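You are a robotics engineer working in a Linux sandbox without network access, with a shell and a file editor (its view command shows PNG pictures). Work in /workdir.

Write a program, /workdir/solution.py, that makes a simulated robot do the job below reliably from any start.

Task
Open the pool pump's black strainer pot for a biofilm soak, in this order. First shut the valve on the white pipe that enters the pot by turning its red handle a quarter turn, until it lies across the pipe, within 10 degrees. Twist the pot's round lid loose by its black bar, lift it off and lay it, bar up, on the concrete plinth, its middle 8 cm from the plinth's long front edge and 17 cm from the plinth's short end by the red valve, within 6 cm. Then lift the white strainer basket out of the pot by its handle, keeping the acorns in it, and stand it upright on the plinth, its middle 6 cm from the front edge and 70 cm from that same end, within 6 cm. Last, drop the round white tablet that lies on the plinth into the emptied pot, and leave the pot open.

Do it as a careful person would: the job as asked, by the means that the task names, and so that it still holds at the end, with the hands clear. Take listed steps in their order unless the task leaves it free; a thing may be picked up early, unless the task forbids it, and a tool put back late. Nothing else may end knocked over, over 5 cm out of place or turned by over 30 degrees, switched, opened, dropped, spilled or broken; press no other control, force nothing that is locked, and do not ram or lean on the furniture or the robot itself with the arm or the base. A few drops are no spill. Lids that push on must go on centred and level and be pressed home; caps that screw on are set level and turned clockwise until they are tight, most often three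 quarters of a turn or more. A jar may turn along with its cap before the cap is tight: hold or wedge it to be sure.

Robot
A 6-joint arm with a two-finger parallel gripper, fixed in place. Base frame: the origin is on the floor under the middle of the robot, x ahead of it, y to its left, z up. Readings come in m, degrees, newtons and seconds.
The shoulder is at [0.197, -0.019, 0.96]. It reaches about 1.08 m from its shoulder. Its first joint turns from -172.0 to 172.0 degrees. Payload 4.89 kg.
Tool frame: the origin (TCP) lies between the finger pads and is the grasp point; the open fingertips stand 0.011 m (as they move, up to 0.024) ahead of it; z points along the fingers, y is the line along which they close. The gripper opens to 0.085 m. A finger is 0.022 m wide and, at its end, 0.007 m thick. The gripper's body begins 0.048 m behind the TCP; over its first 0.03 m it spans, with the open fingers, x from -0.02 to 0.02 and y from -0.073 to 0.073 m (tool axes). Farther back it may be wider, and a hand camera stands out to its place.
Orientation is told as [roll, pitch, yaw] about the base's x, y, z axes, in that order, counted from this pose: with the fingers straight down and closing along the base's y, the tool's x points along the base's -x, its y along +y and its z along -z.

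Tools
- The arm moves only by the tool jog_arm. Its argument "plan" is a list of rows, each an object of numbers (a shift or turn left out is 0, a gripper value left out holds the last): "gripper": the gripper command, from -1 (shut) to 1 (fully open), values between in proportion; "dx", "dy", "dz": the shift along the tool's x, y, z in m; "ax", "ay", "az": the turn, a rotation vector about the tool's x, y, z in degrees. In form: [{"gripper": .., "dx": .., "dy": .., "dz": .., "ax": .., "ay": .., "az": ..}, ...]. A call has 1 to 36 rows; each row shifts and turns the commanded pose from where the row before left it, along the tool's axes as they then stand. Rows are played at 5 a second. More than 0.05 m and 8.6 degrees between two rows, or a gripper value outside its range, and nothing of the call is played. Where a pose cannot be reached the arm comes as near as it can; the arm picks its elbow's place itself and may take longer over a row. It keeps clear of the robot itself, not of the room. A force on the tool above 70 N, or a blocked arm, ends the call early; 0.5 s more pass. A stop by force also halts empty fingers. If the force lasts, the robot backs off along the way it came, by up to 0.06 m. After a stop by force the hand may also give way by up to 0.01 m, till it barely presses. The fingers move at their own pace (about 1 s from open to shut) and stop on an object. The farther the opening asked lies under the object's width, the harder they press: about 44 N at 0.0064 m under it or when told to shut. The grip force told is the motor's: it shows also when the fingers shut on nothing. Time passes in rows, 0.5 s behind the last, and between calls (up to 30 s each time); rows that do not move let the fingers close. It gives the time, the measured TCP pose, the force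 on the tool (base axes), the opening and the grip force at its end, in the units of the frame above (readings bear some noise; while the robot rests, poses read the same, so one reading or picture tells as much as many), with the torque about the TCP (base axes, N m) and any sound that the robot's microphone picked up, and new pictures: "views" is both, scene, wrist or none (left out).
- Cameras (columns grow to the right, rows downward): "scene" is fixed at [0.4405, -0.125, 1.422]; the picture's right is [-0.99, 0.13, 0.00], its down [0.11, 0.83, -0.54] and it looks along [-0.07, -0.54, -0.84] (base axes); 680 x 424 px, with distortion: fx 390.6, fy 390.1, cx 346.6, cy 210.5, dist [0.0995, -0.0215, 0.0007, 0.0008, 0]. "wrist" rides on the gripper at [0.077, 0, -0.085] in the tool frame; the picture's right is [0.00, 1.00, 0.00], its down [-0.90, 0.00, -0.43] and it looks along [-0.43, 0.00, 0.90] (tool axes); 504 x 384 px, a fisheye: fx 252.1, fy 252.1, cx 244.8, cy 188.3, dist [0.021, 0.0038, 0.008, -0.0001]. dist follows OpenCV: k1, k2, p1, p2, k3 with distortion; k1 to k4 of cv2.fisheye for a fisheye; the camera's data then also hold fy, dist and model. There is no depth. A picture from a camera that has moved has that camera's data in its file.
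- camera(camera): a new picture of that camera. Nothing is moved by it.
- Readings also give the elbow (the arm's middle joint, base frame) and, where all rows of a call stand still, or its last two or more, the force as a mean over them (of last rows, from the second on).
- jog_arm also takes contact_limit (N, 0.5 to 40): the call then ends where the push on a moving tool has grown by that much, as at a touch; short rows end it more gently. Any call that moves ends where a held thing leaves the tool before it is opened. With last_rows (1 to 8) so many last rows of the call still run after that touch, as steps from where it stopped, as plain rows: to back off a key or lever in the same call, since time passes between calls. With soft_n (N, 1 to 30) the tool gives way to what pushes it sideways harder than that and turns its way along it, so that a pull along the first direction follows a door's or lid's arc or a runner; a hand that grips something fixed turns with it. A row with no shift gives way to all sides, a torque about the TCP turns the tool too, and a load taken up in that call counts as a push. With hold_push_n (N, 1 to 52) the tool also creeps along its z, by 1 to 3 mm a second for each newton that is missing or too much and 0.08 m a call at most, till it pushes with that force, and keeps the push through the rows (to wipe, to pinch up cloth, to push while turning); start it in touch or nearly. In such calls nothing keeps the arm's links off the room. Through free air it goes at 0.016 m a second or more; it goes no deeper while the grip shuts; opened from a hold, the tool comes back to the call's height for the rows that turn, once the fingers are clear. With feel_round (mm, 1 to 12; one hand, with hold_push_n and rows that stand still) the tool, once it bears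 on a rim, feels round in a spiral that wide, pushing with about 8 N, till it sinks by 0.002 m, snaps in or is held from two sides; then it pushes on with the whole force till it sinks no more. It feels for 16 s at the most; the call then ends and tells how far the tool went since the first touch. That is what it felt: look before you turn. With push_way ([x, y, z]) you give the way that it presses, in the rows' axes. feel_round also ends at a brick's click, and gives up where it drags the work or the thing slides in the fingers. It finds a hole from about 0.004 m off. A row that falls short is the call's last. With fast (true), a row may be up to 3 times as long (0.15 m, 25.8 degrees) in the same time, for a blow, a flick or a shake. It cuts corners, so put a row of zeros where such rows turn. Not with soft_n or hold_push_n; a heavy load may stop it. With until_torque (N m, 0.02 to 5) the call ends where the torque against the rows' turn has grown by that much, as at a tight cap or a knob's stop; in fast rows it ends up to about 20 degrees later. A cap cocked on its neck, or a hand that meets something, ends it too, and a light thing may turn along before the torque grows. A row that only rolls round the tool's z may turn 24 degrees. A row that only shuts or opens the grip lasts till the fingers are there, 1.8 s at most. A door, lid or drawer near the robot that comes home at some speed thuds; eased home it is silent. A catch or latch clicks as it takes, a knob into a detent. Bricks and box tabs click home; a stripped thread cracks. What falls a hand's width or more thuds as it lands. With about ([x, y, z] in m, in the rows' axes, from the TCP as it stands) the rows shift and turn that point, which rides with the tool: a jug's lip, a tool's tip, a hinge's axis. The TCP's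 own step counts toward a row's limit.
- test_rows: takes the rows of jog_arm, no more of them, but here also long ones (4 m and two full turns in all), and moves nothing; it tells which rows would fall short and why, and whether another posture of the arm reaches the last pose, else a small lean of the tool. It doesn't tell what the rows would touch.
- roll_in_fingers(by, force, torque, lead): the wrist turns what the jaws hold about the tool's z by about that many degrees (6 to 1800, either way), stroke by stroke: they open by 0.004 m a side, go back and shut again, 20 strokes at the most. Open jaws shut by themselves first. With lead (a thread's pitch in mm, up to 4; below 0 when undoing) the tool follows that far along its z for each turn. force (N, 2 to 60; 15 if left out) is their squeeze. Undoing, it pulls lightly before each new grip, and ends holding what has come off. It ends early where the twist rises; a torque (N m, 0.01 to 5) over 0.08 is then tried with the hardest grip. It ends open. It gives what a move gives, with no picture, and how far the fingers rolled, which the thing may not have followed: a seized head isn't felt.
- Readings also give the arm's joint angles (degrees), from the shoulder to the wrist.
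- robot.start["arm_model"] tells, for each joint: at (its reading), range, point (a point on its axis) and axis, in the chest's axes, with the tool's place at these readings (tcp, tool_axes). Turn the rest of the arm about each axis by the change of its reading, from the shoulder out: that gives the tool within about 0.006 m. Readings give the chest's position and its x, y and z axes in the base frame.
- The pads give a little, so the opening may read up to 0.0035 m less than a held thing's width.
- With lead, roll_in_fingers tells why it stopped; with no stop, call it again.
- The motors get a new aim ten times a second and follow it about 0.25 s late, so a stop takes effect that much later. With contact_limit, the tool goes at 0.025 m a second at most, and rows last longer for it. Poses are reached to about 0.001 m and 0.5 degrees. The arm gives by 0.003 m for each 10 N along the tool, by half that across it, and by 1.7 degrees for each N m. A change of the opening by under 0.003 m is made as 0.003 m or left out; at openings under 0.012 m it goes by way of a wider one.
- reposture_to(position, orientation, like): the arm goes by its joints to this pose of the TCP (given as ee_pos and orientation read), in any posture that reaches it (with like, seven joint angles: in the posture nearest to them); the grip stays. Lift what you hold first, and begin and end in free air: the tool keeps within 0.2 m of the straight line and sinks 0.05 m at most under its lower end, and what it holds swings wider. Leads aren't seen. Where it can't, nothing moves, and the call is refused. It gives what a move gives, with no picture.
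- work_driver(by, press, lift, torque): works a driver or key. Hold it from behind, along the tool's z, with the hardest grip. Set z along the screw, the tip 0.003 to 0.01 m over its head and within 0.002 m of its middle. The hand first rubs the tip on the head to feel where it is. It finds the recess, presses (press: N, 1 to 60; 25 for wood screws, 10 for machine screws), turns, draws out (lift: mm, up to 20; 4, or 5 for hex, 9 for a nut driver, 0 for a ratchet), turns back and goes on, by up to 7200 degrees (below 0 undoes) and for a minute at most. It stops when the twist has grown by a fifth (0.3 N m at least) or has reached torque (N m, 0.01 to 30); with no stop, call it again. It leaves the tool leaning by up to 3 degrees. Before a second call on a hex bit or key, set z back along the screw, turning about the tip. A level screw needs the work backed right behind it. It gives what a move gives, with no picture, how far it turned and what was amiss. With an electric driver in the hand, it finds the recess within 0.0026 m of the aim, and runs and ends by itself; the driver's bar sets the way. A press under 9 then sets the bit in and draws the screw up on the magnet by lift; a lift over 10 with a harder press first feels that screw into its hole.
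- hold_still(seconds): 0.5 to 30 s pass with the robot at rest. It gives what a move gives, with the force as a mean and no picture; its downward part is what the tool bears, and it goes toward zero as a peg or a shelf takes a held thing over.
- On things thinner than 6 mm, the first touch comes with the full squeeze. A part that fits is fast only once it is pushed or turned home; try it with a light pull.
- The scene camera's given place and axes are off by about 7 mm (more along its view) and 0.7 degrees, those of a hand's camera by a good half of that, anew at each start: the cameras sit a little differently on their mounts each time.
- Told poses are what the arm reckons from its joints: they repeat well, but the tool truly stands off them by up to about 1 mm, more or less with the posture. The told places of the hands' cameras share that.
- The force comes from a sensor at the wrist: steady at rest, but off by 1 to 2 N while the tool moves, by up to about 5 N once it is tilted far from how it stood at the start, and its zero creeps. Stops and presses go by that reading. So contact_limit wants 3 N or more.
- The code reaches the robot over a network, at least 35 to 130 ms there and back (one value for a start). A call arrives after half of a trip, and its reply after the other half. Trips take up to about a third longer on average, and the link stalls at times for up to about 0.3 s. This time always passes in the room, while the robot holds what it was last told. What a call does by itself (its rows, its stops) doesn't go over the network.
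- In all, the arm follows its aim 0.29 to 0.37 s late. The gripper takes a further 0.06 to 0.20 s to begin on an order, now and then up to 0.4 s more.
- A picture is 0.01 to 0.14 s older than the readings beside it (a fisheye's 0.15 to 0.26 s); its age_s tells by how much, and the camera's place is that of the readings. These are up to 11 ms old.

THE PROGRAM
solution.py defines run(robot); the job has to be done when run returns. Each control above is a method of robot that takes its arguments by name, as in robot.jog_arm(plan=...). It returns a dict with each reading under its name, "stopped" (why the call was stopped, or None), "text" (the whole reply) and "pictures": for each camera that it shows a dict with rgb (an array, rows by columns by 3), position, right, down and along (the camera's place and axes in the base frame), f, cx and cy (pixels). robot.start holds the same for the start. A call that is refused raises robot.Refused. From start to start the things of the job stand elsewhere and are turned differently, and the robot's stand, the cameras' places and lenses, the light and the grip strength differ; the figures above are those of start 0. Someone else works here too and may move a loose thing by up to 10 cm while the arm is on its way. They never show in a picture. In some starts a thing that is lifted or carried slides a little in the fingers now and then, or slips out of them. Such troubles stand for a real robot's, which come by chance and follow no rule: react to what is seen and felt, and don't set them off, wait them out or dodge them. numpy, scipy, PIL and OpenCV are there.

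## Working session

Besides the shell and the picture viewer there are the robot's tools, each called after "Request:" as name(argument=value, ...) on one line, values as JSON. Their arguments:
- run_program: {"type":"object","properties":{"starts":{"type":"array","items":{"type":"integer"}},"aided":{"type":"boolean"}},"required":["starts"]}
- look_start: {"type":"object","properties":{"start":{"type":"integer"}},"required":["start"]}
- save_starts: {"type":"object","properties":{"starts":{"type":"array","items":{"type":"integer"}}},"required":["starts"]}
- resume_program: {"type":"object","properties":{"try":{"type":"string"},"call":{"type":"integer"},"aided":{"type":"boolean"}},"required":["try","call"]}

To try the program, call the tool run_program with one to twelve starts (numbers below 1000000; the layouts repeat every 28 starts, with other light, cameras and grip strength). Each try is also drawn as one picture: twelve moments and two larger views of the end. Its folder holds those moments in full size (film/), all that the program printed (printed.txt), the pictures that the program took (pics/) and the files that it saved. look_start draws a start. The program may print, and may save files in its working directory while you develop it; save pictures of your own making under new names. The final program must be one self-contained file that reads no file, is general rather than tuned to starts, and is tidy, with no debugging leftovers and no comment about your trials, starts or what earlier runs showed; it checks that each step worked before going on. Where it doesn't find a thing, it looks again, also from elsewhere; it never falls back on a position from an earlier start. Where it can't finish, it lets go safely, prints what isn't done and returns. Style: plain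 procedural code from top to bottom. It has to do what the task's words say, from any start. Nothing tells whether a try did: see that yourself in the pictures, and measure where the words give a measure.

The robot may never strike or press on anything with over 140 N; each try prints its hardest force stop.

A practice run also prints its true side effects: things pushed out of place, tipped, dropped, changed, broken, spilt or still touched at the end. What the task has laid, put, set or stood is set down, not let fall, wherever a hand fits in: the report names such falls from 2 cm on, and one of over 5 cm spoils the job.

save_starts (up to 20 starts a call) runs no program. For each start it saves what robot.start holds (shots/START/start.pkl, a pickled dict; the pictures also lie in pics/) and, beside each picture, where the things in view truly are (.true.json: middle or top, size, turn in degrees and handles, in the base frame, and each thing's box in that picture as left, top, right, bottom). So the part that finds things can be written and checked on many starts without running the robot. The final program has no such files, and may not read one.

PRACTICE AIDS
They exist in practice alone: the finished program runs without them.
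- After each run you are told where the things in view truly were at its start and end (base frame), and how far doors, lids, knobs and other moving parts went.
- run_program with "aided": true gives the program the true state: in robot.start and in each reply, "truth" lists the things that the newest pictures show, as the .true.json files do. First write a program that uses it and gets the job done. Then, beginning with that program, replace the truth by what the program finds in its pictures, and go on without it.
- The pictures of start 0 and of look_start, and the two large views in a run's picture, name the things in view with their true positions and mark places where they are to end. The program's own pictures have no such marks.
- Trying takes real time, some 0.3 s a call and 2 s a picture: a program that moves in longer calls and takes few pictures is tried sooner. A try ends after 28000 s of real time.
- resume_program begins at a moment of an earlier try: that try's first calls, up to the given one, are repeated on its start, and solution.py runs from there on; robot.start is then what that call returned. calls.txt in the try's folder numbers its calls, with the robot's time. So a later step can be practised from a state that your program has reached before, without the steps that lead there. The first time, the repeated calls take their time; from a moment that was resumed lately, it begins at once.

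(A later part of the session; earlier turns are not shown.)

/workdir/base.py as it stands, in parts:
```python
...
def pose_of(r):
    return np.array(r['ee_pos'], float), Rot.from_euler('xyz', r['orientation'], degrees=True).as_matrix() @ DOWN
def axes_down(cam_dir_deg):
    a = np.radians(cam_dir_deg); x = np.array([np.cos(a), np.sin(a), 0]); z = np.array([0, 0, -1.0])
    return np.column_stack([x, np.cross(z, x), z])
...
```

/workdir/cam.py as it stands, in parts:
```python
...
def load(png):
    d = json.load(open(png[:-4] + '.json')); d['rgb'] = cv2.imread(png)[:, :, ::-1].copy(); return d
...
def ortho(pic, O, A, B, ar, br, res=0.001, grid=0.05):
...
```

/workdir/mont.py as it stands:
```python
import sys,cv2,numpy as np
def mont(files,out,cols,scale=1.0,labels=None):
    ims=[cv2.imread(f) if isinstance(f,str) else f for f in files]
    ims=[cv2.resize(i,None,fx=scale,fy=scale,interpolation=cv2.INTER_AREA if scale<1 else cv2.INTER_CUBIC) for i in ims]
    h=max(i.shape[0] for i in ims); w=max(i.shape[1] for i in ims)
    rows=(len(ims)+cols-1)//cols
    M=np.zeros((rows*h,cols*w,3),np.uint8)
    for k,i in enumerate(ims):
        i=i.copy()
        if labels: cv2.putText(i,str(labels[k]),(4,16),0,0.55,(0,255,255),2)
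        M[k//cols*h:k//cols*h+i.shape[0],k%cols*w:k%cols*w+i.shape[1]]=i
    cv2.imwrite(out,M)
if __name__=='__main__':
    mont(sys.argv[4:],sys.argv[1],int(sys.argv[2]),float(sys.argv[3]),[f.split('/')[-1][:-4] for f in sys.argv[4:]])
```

```bash
cd /workdir; head -50 runs/006_start0/printed.txt | cut -c1-170; python3 mont.py v/a.png 4 0.95 runs/006_start0/pics/*wrist.png;  python3 mont.py v/b.png 3 0.9 runs/006_start0/pics/*scene.png
```

```text
over t 91.8 [0.476, -0.4491, 0.7206] [0.3, 0.1, -44.8] F [0.0, -0.3, -3.0] T [0.03, 0.01, 0.0] gap 0.0161 43.6 J [-60.0, 40.1, 0.0, 105.0, 145.0, 89.7, -15.1] None
  meanF [-0.06, -0.31, -3.2]
      {'name': 'strainer lid', 'centre': [0.477, -0.449, 0.687], 'yaw': -45.0, 'tilt': 0, 'foot_top_z': [0.66, 0.714]}
      {'name': 'strainer basket', 'centre': [0.417, -0.743, 0.549], 'yaw': 45.0, 'tilt': 0, 'foot_top_z': [0.45, 0.648]}
low t 95.4 [0.4781, -0.4504, 0.5003] [0.3, 0.1, -44.8] F [0.5, -0.2, -2.6] T [0.02, 0.09, 0.02] gap 0.0161 44.1 J [-59.8, 67.9, 0.0, 96.3, 164.0, 89.7, -15.0] None
  meanF [0.61, -0.24, -2.53]
      {'name': 'strainer lid', 'centre': [0.479, -0.45, 0.467], 'yaw': -45.0, 'tilt': 0, 'foot_top_z': [0.439, 0.494]}
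      {'name': 'strainer basket', 'centre': [0.417, -0.743, 0.549], 'yaw': 45.0, 'tilt': 0, 'foot_top_z': [0.45, 0.648]}
in t 97.3 [0.4981, -0.471, 0.4904] [0.3, 0.1, -44.8] F [0.5, 0.6, -3.1] T [-0.09, 0.08, -0.02] gap 0.0161 44.0 J [-59.2, 70.4, 0.0, 90.3, 160.5, 89.7, -14.3] None
STOP stopped in row 9: the force on the tool changed by as much as was asked; the commanded pose now lies on the row's line, as far along as the tool got
down t 99.6 [0.4983, -0.4711, 0.4798] [0.0, -0.1, -45.0] F [0.2, 0.2, -3.3] T [-0.05, 0.02, 0.01] gap 0.0161 43.8 J [-59.1, 71.7, 0.0, 89.6, 161.4, 90.0, -14.1] stopped i
time_s: 99.6
ee_pos: [0.4983, -0.4711, 0.4798]
orientation: [0.0, -0.1, -45.0]
force: [0.2, 0.2, -3.3]
ft_torque: [-0.05, 0.02, 0.01]
finger_gap: 0.0161
grasp_force: 43.8
joint angles: [-59.1, 71.7, 0.0, 89.6, 161.4, 90.0, -14.1]
elbow: [0.2732, -0.343, 1.0928]
joints allow a turn about the tool's z of: [190.0, -160.0]
chest position: [0.0001, 0.0, 0.9599]
chest axes: [[1.0, 0.0, 0.0], [0.0, 1.0, 0.0], [0.0, 0.0, 1.0]]
stopped in row 9: the force on the tool changed by as much as was asked; the commanded pose now lies on the row's line, as far along as the tool got
set t 100.7 [0.4985, -0.4711, 0.4799] [0.0, -0.1, -45.0] F [0.2, 0.3, -3.3] T [-0.06, 0.02, 0.0] gap 0.0161 44.4 J [-59.1, 71.7, 0.0, 89.6, 161.4, 90.0, -14.1] None
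  meanF [0.04, 0.17, -3.21]
      {'name': 'strainer lid', 'centre': [0.499, -0.471, 0.446], 'yaw': -45.0, 'tilt': 0, 'foot_top_z': [0.42, 0.472]}
      {'name': 'strainer basket', 'centre': [0.417, -0.743, 0.549], 'yaw': 45.0, 'tilt': 0, 'foot_top_z': [0.45, 0.648]}
up t 104.8 [0.4872, -0.4591, 0.5994] [0.3, 0.0, -45.0] F [-0.3, 0.1, -0.9] T [-0.03, -0.04, -0.01] gap 0.0425 0.1 J [-59.5, 55.8, 0.0, 99.9, 155.6, 89.7, -14.5] None
  meanF [-0.49, 0.22, -0.92]
      {'name': 'strainer lid', 'centre': [0.499, -0.471, 0.446], 'yaw': -45.0, 'tilt': 0, 'foot_top_z': [0.42, 0.472]}
      {'name': 'strainer basket', 'centre': [0.417, -0.743, 0.549], 'yaw': 45.0, 'tilt': 0, 'foot_top_z': [0.45, 0.648]}
up t 107.8 [0.4882, -0.4602, 0.8002] [0.3, 0.0, -45.0] F [-0.2, -0.3, -1.5] T [0.03, 0.0, -0.01] gap 0.0425 0.0 J [-59.5, 33.3, 0.0, 100.9, 134.1, 89.7, -14.5] None
  meanF [0.06, -0.26, -1.36]
      {'name': 'strainer lid', 'centre': [0.499, -0.471, 0.446], 'yaw': -45.0, 'tilt': 0, 'foot_top_z': [0.42, 0.472]}
      {'name': 'strainer basket', 'centre': [0.417, -0.743, 0.549], 'yaw': 45.0, 'tilt': 0, 'foot_top_z': [0.45, 0.648]}
pot135 t 112.8 [0.4174, -0.7427, 0.7995] [0.3, 0.0, -45.0] F [0.0, 0.0, -0.8] T [0.01, 0.01, -0.01] gap 0.0852 0.0 J [-73.7, 56.3, 0.0, 56.9, 113.0, 89.8, -28.8] None
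  meanF [-0.01, 0.15, -0.86]
      {'name': 'strainer lid', 'centre': [0.499, -0.471, 0.446], 'yaw': -45.0, 'tilt': 0, 'foot_top_z': [0.42, 0.472]}
      {'name': 'strainer basket', 'centre': [0.417, -0.743, 0.549], 'yaw': 45.0, 'tilt': 0, 'foot_top_z': [0.45, 0.648]}
pot45 t 117.2 [0.4175, -0.7431, 0.7993] [0.3, 0.1, -134.6] F [-0.2, -0.2, -1.1] T [0.02, -0.01, -0.02] gap 0.0852 0.2 J [-73.7, 56.1, 0.0, 57.3, 113.6, 89.8, 60.9] None
  meanF [-0.23, -0.1, -1.03]
      {'name': 'strainer lid', 'centre': [0.499, -0.471, 0.446], 'yaw': -45.0, 'tilt': 0, 'foot_top_z': [0.42, 0.472]}
      {'name': 'strainer basket', 'centre': [0.417, -0.743, 0.549], 'yaw': 45.0, 'tilt': 0, 'foot_top_z': [0.45, 0.648]}
pot45 t 119.4 [0.4166, -0.7433, 0.7203] [-0.1, -0.2, -135.1] F [-0.3, 0.1, -0.7] T [-0.01, -0.02, -0.03] gap 0.0852 0.0 J [-73.7, 62.0, 0.0, 58.3, 120.3, 90.2, 61.5] None
  meanF [-0.22, 0.14, -0.81]
      {'name': 'strainer lid', 'centre': [0.499, -0.471, 0.446], 'yaw': -45.0, 'tilt': 0, 'foot_top_z': [0.42, 0.472]}
      {'name': 'strainer basket', 'centre': [0.417, -0.743, 0.549], 'yaw': 45.0, 'tilt': 0, 'foot_top_z': [0.45, 0.648]}
pot45 t 122.2 [0.4166, -0.7425, 0.6707] [0.1, 0.3, -135.1] F [0.2, 0.0, -0.9] T [-0.03, 0.06, 0.0] gap 0.0341 0.1 J [-73.8, 66.0, 0.0, 58.1, 124.1, 89.7, 61.4] None
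  meanF [0.15, 0.07, -0.79]
```

View /workdir/v/a.png

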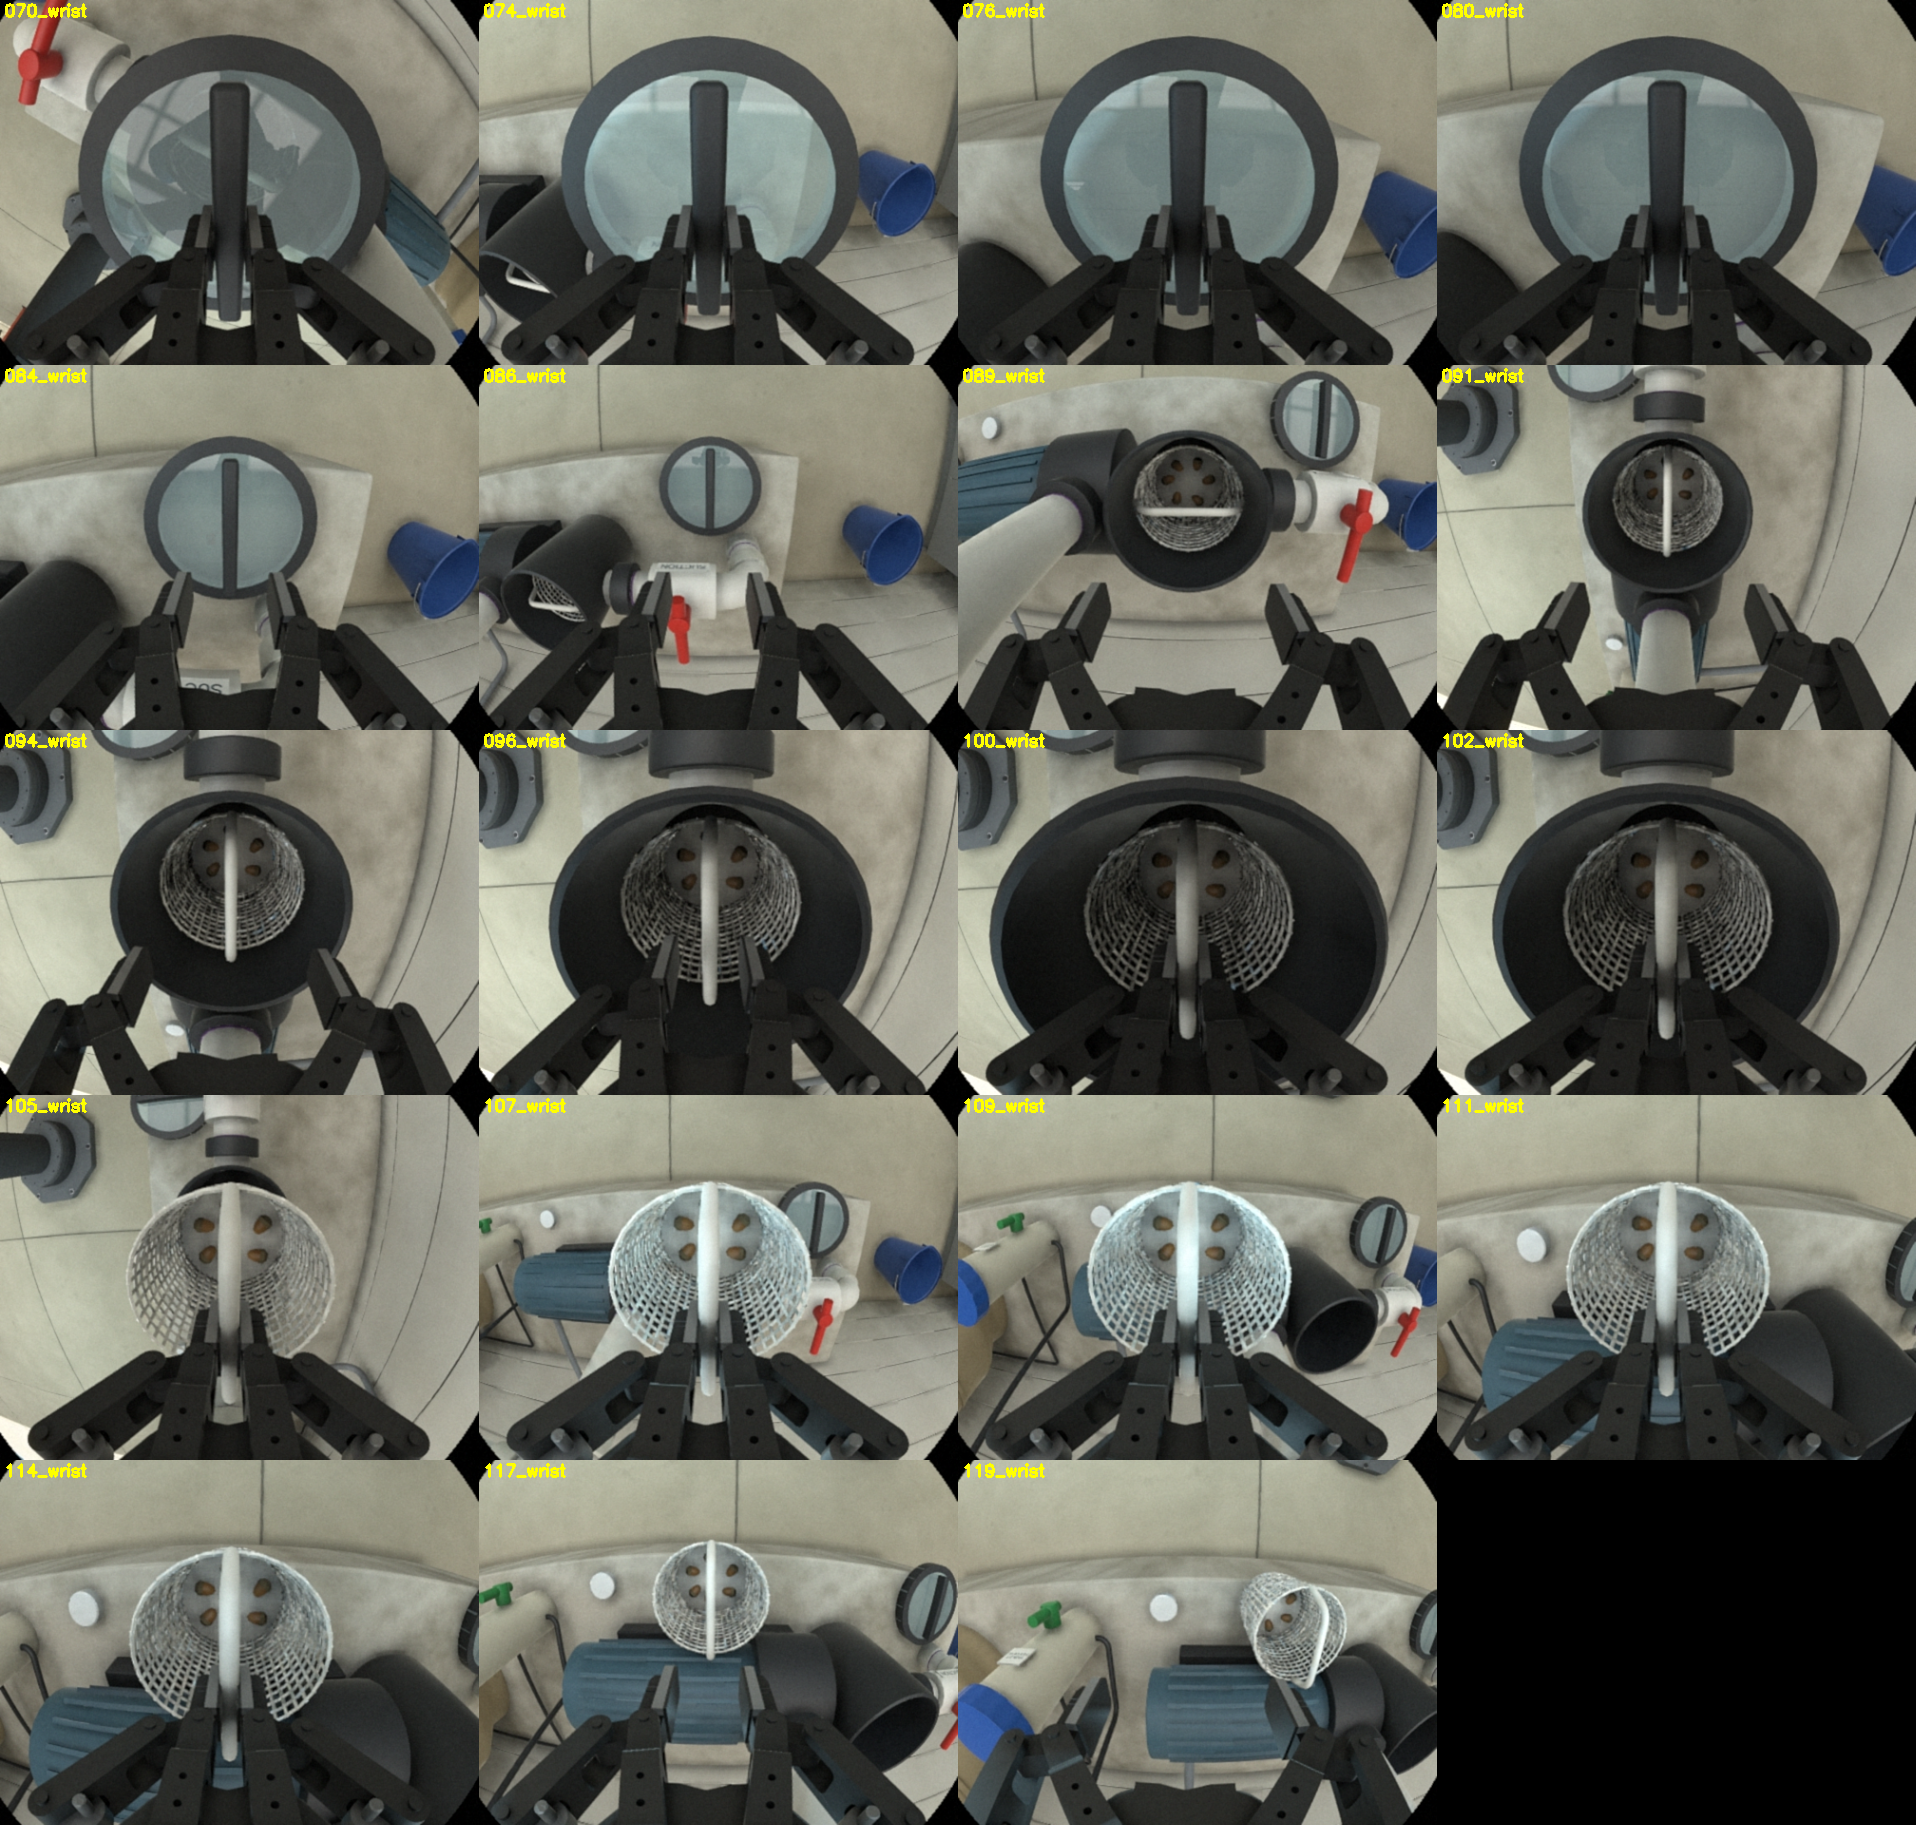

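```bash
cd /workdir; sed -n 51,95p runs/006_start0/printed.txt | grep -v "strainer lid" | cut -c1-170; python3 -c "
import pickle,numpy as np
for s in range(20):
    d=pickle.load(open(f'shots/{s}/start.pkl','rb')); w=d['pictures']['wrist']; 
    from base import pose_of
    p,R=pose_of(d)
    print(s,np.round(R.T@(w['position']-p),4),np.round(R.T@w['along'],3),np.round(R.T@w['right'],3),w['f'],w['cx'],w['cy'],w['rgb'].shape,d['pictures']['scene']['rgb'].shape,d['pictures']['scene']['f'],d['pictures']['scene']['model'], d['finger_gap'])
"; ls runs/006_start0/film
```

```text
      {'name': 'strainer basket', 'centre': [0.417, -0.743, 0.549], 'yaw': 45.0, 'tilt': 0, 'foot_top_z': [0.45, 0.648]}
down t 124.0 [0.4166, -0.7425, 0.6412] [0.0, 0.3, -135.1] F [0.1, -0.4, -1.5] T [0.03, 0.06, 0.0] gap 0.0341 0.0 J [-73.8, 68.7, 0.0, 57.3, 126.0, 89.7, 61.4] None
grip t 126.8 [0.4167, -0.7425, 0.6413] [0.0, 0.3, -135.1] F [0.2, -0.7, -1.3] T [0.04, 0.04, 0.0] gap 0.0084 43.7 J [-73.8, 68.7, 0.0, 57.3, 126.0, 89.7, 61.4] None
  meanF [0.28, -0.61, -1.32]
      {'name': 'strainer basket', 'centre': [0.417, -0.742, 0.549], 'yaw': 45.0, 'tilt': 0, 'foot_top_z': [0.45, 0.648]}
lift t 129.3 [0.4176, -0.7435, 0.6597] [0.1, 0.3, -135.1] F [0.0, 0.5, -2.2] T [-0.09, 0.01, -0.02] gap 0.0084 43.8 J [-73.7, 67.2, 0.0, 57.5, 124.6, 89.7, 61.4] None
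  meanF [-0.15, 0.4, -2.19]
      {'name': 'strainer basket', 'centre': [0.418, -0.743, 0.567], 'yaw': 45.0, 'tilt': 0, 'foot_top_z': [0.469, 0.666]}
lift t 134.5 [0.4184, -0.7426, 0.9] [0.1, 0.3, -135.1] F [-0.3, -0.3, -2.8] T [0.04, -0.05, -0.01] gap 0.0084 43.8 J [-73.7, 51.2, 0.0, 51.3, 102.4, 89.7, 61.5] None
  meanF [-0.34, -0.39, -2.71]
      {'name': 'strainer basket', 'centre': [0.419, -0.743, 0.808], 'yaw': 45.0, 'tilt': 0, 'foot_top_z': [0.709, 0.907]}
out t 140.9 [0.2969, -0.6233, 0.9] [-0.1, 0.1, -45.0] F [0.0, -0.7, -2.2] T [0.11, -0.02, 0.0] gap 0.0084 44.0 J [-80.7, 29.5, 0.0, 89.2, 118.6, 90.1, -35.7] None
  meanF [0.17, -0.67, -2.47]
      {'name': 'strainer basket', 'centre': [0.298, -0.623, 0.802], 'yaw': 135.0, 'tilt': 0, 'foot_top_z': [0.703, 0.901]}
over t 146.1 [0.1206, -0.8004, 0.8499] [-0.1, 0.1, -45.0] F [0.9, -0.5, -2.3] T [0.06, 0.15, -0.01] gap 0.0084 43.7 J [-95.3, 50.0, 0.0, 61.1, 111.1, 90.1, -50.2] None
  meanF [0.83, -0.28, -2.16]
      {'name': 'strainer basket', 'centre': [0.121, -0.801, 0.752], 'yaw': 135.0, 'tilt': 0, 'foot_top_z': [0.653, 0.851]}
low t 150.7 [0.1223, -0.8038, 0.6402] [-0.1, 0.1, -45.0] F [0.3, 0.3, -1.8] T [-0.05, 0.07, 0.0] gap 0.0084 43.8 J [-95.1, 66.6, 0.0, 62.4, 129.0, 90.1, -50.1] None
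  meanF [0.09, 0.21, -1.75]
      {'name': 'strainer basket', 'centre': [0.123, -0.804, 0.542], 'yaw': 135.0, 'tilt': 0, 'foot_top_z': [0.443, 0.641]}
in t 151.9 [0.1308, -0.8098, 0.63] [-0.1, 0.1, -45.0] F [0.0, 0.2, -2.0] T [-0.03, 0.01, -0.01] gap 0.0084 43.5 J [-94.4, 68.4, 0.0, 60.1, 128.6, 90.2, -49.4] None
STOP stopped in row 10: the force on the tool changed by as much as was asked; the commanded pose now lies on the row's line, as far along as the tool got
down t 154.6 [0.1308, -0.8102, 0.6171] [-0.1, 0.0, -45.0] F [0.0, 0.2, -0.2] T [-0.02, 0.0, 0.01] gap 0.0084 43.8 J [-94.5, 69.7, 0.0, 59.6, 129.3, 90.1, -49.5] stopped i
set t 155.7 [0.1308, -0.8102, 0.6171] [-0.1, 0.0, -45.0] F [-0.1, 0.2, -0.6] T [-0.04, -0.01, 0.0] gap 0.0084 43.6 J [-94.5, 69.7, 0.0, 59.6, 129.4, 90.1, -49.5] None
  meanF [-0.02, 0.21, -0.41]
      {'name': 'strainer basket', 'centre': [0.132, -0.81, 0.519], 'yaw': 135.0, 'tilt': 0, 'foot_top_z': [0.42, 0.618]}
up t 159.5 [0.1307, -0.8099, 0.7497] [-0.1, 0.0, -45.0] F [0.6, -0.8, -1.4] T [0.1, 0.1, -0.01] gap 0.0343 0.0 J [-94.5, 58.0, 0.0, 61.5, 119.6, 90.1, -49.5] None
  meanF [0.52, -0.76, -1.4]
      {'name': 'strainer basket', 'centre': [0.132, -0.81, 0.519], 'yaw': 135.0, 'tilt': 0, 'foot_top_z': [0.42, 0.618]}
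tablet t 162.1 [-0.0075, -0.885, 0.7504] [-0.1, 0.2, -45.0] F [0.4, -0.1, -0.8] T [0.0, 0.07, 0.0] gap 0.0852 0.1 J [-103.0, 70.6, 0.0, 35.5, 106.1, 90.2, -58.0] None
  meanF [0.35, -0.27, -0.79]
      {'name': 'strainer basket', 'centre': [0.132, -0.81, 0.519], 'yaw': 135.0, 'tilt': 0, 'foot_top_z': [0.42, 0.618]}
0 [ 0.0765  0.0006 -0.085 ] [-0.429  0.001  0.903] [ 0.001  1.    -0.   ] 252.1 244.8 188.3 (384, 504, 3) (424, 680, 3) 390.6 radial 0.0852
1 [ 0.0765  0.0012 -0.0849] [-0.431  0.001  0.902] [-0.     1.    -0.001] 252.1 244.8 188.3 (384, 504, 3) (424, 680, 3) 560.1 radial 0.0851
2 [ 0.0759 -0.0006 -0.085 ] [-0.43   0.001  0.903] [ 0.001  1.    -0.001] 252.1 244.8 188.3 (384, 504, 3) (424, 680, 3) 478.6 radial 0.085
3 [ 0.0779 -0.0004 -0.0847] [-0.432 -0.001  0.902] [-0.001  1.     0.   ] 252.1 244.8 188.3 (384, 504, 3) (424, 680, 3) 492.0 radial 0.0851
4 [ 0.0761  0.0002 -0.0847] [-0.431  0.     0.902] [0.002 1.    0.001] 252.1 244.8 188.3 (384, 504, 3) (424, 680, 3) 556.9 radial 0.0851
5 [ 0.0763 -0.0009 -0.0848] [-0.431 -0.002  0.902] [-0.001  1.     0.002] 252.1 244.8 188.3 (384, 504, 3) (424, 680, 3) 533.0 radial 0.0853
6 [ 0.0775 -0.0007 -0.0852] [-0.432  0.     0.902] [-0.  1. -0.] 252.1 244.8 188.3 (384, 504, 3) (424, 680, 3) 441.0 radial 0.0853
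7 [ 0.0759  0.0008 -0.0849] [-0.43   0.     0.903] [-0.001  1.    -0.   ] 252.1 244.8 188.3 (384, 504, 3) (424, 680, 3) 560.1 radial 0.0852
8 [ 0.0758  0.0012 -0.0851] [-0.432  0.     0.902] [-0.001  1.    -0.001] 252.1 244.8 188.3 (384, 504, 3) (424, 680, 3) 384.5 radial 0.0853
9 [ 0.0781  0.0007 -0.085 ] [-0.43  -0.     0.903] [0.002 1.    0.001] 252.1 244.8 188.3 (384, 504, 3) (424, 680, 3) 383.5 radial 0.085
10 [ 0.077  -0.0007 -0.085 ] [-0.431  0.     0.902] [-0.  1.  0.] 252.1 244.8 188.3 (384, 504, 3) (424, 680, 3) 433.1 radial 0.0851
11 [ 0.0776 -0.0004 -0.0847] [-0.432  0.     0.902] [0. 1. 0.] 252.1 244.8 188.3 (384, 504, 3) (424, 680, 3) 512.0 radial 0.0852
12 [ 0.0777 -0.0004 -0.0849] [-0.43   0.     0.903] [ 0.  1. -0.] 252.1 244.8 188.3 (384, 504, 3) (424, 680, 3) 398.4 radial 0.0852
13 [ 0.0757 -0.0007 -0.085 ] [-0.429 -0.     0.903] [0. 1. 0.] 252.1 244.8 188.3 (384, 504, 3) (424, 680, 3) 469.4 radial 0.0853
14 [ 0.0755 -0.0002 -0.0842] [-0.429  0.001  0.903] [ 0.002  1.    -0.001] 252.1 244.8 188.3 (384, 504, 3) (424, 680, 3) 333.2 radial 0.0853
15 [ 0.0763  0.001  -0.0851] [-0.43  -0.001  0.903] [-0.     1.     0.001] 252.1 244.8 188.3 (384, 504, 3) (424, 680, 3) 389.0 radial 0.0851
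16 [ 0.0782 -0.0006 -0.0852] [-0.43  -0.001  0.903] [-0.001  1.     0.001] 252.1 244.8 188.3 (384, 504, 3) (424, 680, 3) 560.1 radial 0.0852
17 [ 0.078   0.     -0.0849] [-0.43   0.     0.903] [0.001 1.    0.001] 252.1 244.8 188.3 (384, 504, 3) (424, 680, 3) 395.8 radial 0.0853
18 [ 0.0763  0.0004 -0.0847] [-0.43   0.001  0.903] [-0.001  1.    -0.002] 252.1 244.8 188.3 (384, 504, 3) (424, 680, 3) 560.1 radial 0.0851
19 [ 0.0774  0.0006 -0.085 ] [-0.429  0.     0.903] [ 0.001  1.    -0.   ] 252.1 244.8 188.3 (384, 504, 3) (424, 680, 3) 526.9 radial 0.0853
00_64s.png
01_77s.png
02_84s.png
03_97s.png
04_104s.png
05_117s.png
06_124s.png
07_135s.png
08_141s.png
09_151s.png
10_160s.png
11_162s.png
```

View /workdir/v/b.png

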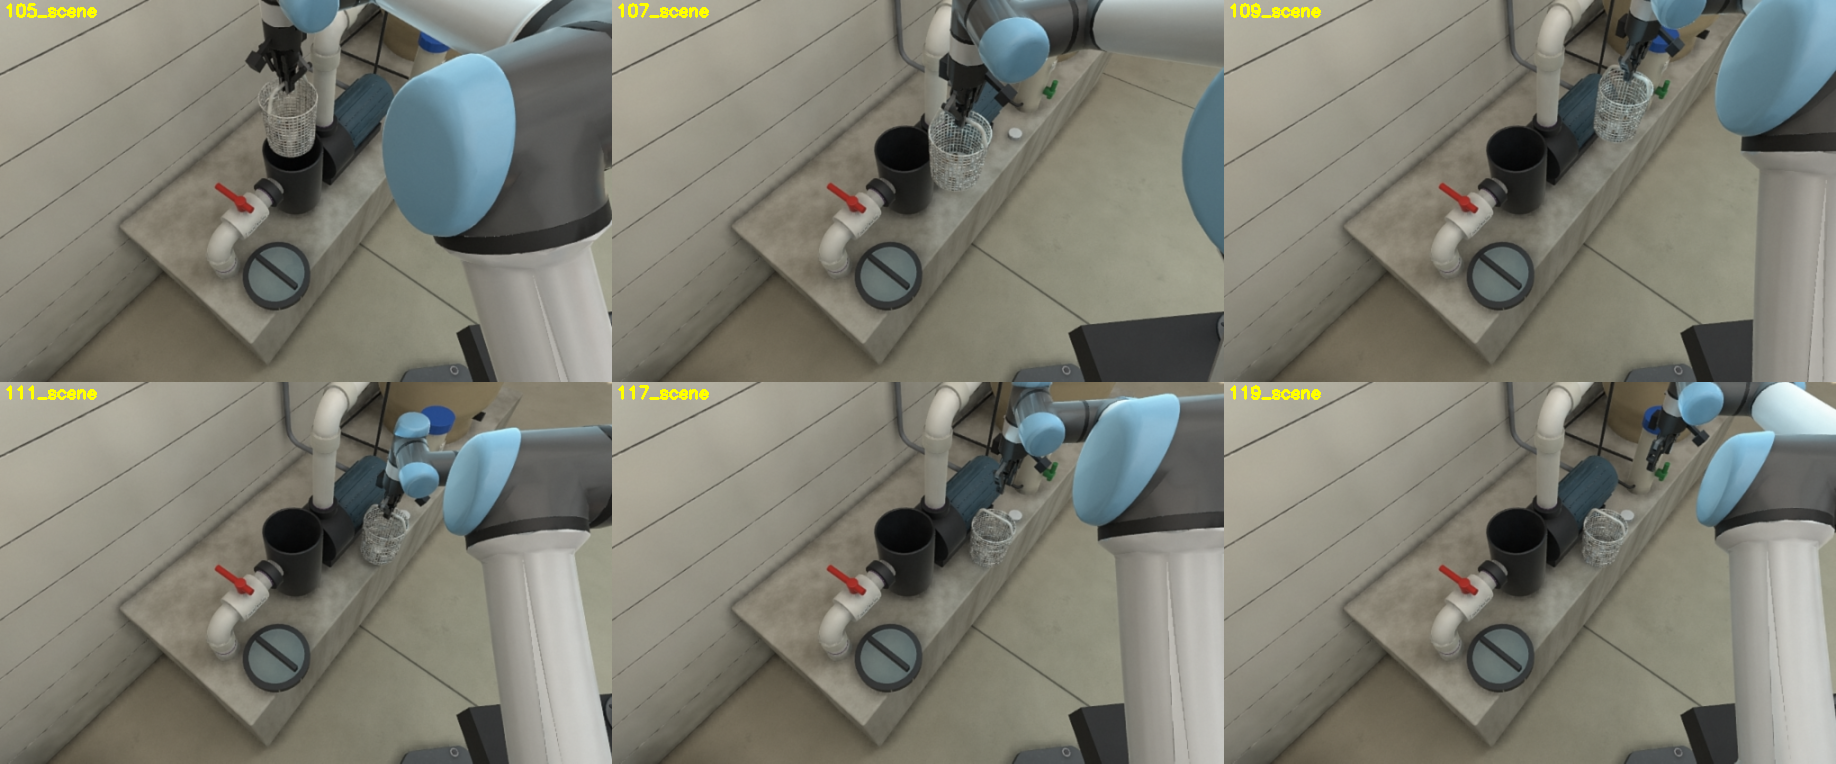

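```bash
cd /workdir; cat > kin.py <<'E'
import numpy as np, pickle
from scipy.spatial.transform import Rotation as Rot
from base import *
d0 = pickle.load(open('shots/0/start.pkl', 'rb')); AM = d0['arm_model']; CH = np.array(d0['chest position'])
def fk(q):
    R = np.eye(3); t = np.zeros(3); pts = []; axs = []
    for i in range(7):
        a = np.array(AM['axis'][i]); p = np.array(AM['point'][i])
        pts.append(R @ p + t + CH); axs.append(R @ a)
        if not a.any(): continue
        Ri = Rot.from_rotvec(a / np.linalg.norm(a) * np.radians(q[i] - AM['at'][i])).as_matrix()
        t = R @ (p - Ri @ p) + t; R = R @ Ri
    return R @ np.array(AM['tcp']) + t + CH, R @ np.array(AM['tool_axes']).T, np.array(pts), np.array(axs)
def ik(p, R, q):
    q = np.array(q, float); lo, hi = np.array(AM['range']).T
    for _ in range(80):
        t, Rt, pts, axs = fk(q)
        e = np.r_[p - t, 0.3 * Rot.from_matrix(R @ Rt.T).as_rotvec()]
        if np.linalg.norm(e) < 1e-4: break
        J = np.vstack([np.cross(axs, t - pts).T, 0.3 * axs.T])
        dq = J.T @ np.linalg.solve(J @ J.T + 1e-4 * np.eye(6), e)
        q = np.clip(q + np.degrees(dq) * min(1, 0.4 / np.abs(dq).max()), lo, hi)
    return q, np.linalg.norm(e)
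if __name__ == '__main__':
    for q, p in (([-124.9, 70.2, 0.0, 77.4, 157.6, 45.7, -75.8], [-0.1134, -0.779, 0.6193]), ([-59.1, 71.7, 0.0, 89.6, 161.4, 90.0, -14.1], [0.4983, -0.4711, 0.4798]), ([-103.0, 70.6, 0.0, 35.5, 106.1, 90.2, -58.0], [-0.0075, -0.885, 0.7504])):
        print(fk(q)[0] - p)
    U = np.array([1, 1, 0]) / 2 ** .5; V = np.array([-1, 1, 0]) / 2 ** .5; Z = np.array([0, 0, 1.0])
    for tab in ([-0.004, -0.955], [-0.009, -0.934], [0.082, -0.933], [0.06, -0.876], [0.073, -0.836]):
        print(tab)
        for az in (75, 90, 105, 120, 135, 150, 165):
            line = []
            for tilt in (0, 10, 15, 20, 25, 30, 35, 40, 45, 50, 55, 60):
                Rt = axes_down(az); Rt = Rot.from_rotvec(-Rt[:, 1] * np.radians(tilt)).as_matrix() @ Rt
                if tilt and Rt[:, 2] @ axes_down(az)[:, 0] > 0: Rt = Rot.from_rotvec(axes_down(az)[:, 1] * np.radians(tilt)).as_matrix() @ axes_down(az)
                q, e = ik(np.array([*tab, 0.437]), Rt, [-105.9, 66.8, 0.0, 48.1, 114.6, 90.0, -61.0])
                line.append(f'{q[3]:4.0f}' if e < 1e-3 else f' x{e*1000:<2.0f}')
            print('  az', az, ' '.join(line))
E
python3 kin.py
```

```text
[-0.00045569 -0.00010768  0.00039972]
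[ 0.00011912 -0.00034336  0.00043966]
[-1.09929544e-05 -2.88946758e-05 -1.20013792e-05]
[-0.004, -0.955]
  az 75  x458  x223  x163  x108  x59  x37  x80  x90  x98  x147  x214  x202
  az 90  x456  x220  x158  x100  x48  x42  x83  x75  x125  x77  x127  x196
  az 105  x455  x227  x167  x112  x61  x33  x75  x112  x141  x165  x183  x191
  az 120  x454  x243  x190  x141  x98  x62  x46  x59  x82  x102  x119  x135
  az 135  x454  x270  x225  x187  x154  x125  x104  x92  x90  x99  x115  x136
  az 150  x454  x308  x276  x249  x227  x209  x195  x185  x180  x180  x184  x193
  az 165  x454  x367  x353  x343  x338  x337  x338  x343  x350  x357  x362  x364
[-0.009, -0.934]
  az 75  x297  x147  x81  x13   13   18   21   21  x11  x68  x92  x59
  az 90  x296  x143  x75  x10   15   21   23   24   22  x41  x101  x76
  az 105  x296  x150  x86  x17   13   19   21   22   20  x51  x112  x127
  az 120  x296  x167  x112  x57  x14   10   14   14  x39  x106  x183  x215
  az 135  x296  x192  x150  x110  x74  x44  x32  x47  x68  x86  x103  x121
  az 150  x296  x226  x198  x174  x153  x136  x123  x116  x114  x118  x127  x140
  az 165  x296  x268  x258  x252  x248  x247  x249  x254  x261  x270  x280  x289
[0.082, -0.933]
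  az 75  x282  x137  x72  x9    14   19   21   21  x15  x73  x80  x88
  az 90  x282  x130  x60    7   18   23   25   25   24  x32  x93  x85
  az 105  x282  x134  x65    6   18   22   25   25   24  x28  x92  x79
  az 120  x282  x147  x86  x22   12   18   20   21   19  x57  x147  x224
  az 135  x282  x169  x121  x74  x30  x29  x21  x36  x73  x134  x157  x150
  az 150  x282  x200  x166  x136  x109  x87  x71  x64  x67  x78  x94  x114
  az 165  x282  x238  x221  x207  x197  x189  x185  x183  x185  x189  x196  x203
[0.06, -0.876]
  az 75    7   32   37   41   44   45   46   46   44   42   38  x12
  az 90    7   32   38   42   45   47   48   48   47   45   41   37
  az 105    7   32   38   42   45   47   48   48   47   44   41   36
  az 120    7   30   36   40   43   45   45   45   44   42   38   33
  az 135    7   28   33   36   39   40   41   41   40   38   34   28
  az 150    7   24   28   30   32   33   33   33   32   30   26   21
  az 165    7   17   19   20   21   20   18   16   11  x43  x50  x60
[0.073, -0.836]
  az 75   36   47   51   54   56   57   57   56   55   53   50   46
  az 90   36   48   52   55   57   58   59   58   57   55   53   49
  az 105   36   47   51   54   57   58   59   58   57   56   53   49
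  az 120   36   46   50   53   55   57   57   57   56   54   51   46
  az 135   36   45   48   51   52   53   54   54   53   51   48   44
  az 150   36   42   45   46   48   48   49   48   47   46   43   40
  az 165   36   39   40   41   41   41   40   39   37   35   32   28
```

```bash
cd /workdir; python3 -c "
from cam import *; from mont import *; from base import *
import pickle
ims=[]
for s in (4,9,10,11,3,14):
    d=pickle.load(open(f'shots/{s}/start.pkl','rb')); p,R=pose_of(d); pic=d['pictures']['scene']
    view=R.T@(p-pic['position']); print(s,np.round(view/np.linalg.norm(view),2))
    A=R[:,0] if abs(view[1])>abs(view[0]) else R[:,1]
    ims.append(ortho(pic,p,A,-R[:,2],(-0.14,0.14),(-0.04,0.24),0.0005,0.02))
mont(ims,'v/a.png',3)
L=lambda n: load(f'runs/006_start0/pics/{n:03d}_wrist.png')
pot=np.array([0.417,-0.743,0])
L3=lambda n: load(f'runs/003_start0/pics/{n:03d}_wrist.png')
a=ortho(L(119),pot+0.54*Z,U,V,(-0.7,-0.1),(-0.15,0.3),0.00075,0.02)
b=ortho(L(117),pot+0.56*Z,U,V,(-0.55,0.05),(-0.15,0.3),0.00075,0.02)
c=ortho(L(89),pot+0.59*Z,U,V,(-0.3,0.3),(-0.2,0.25),0.00075,0.02)
d=ortho(L(86),pot+0.42*Z,U,V,(-0.1,0.5),(-0.15,0.3),0.00075,0.02)
mont([a,b,c,d],'v/b.png',2)
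"
```

```text
4 [0.08 0.49 0.87]
9 [-0.33  0.41  0.85]
10 [ 0.32 -0.25  0.91]
11 [-0.34  0.37  0.86]
3 [ 0.69 -0.07  0.72]
14 [-0.67  0.59  0.45]
```

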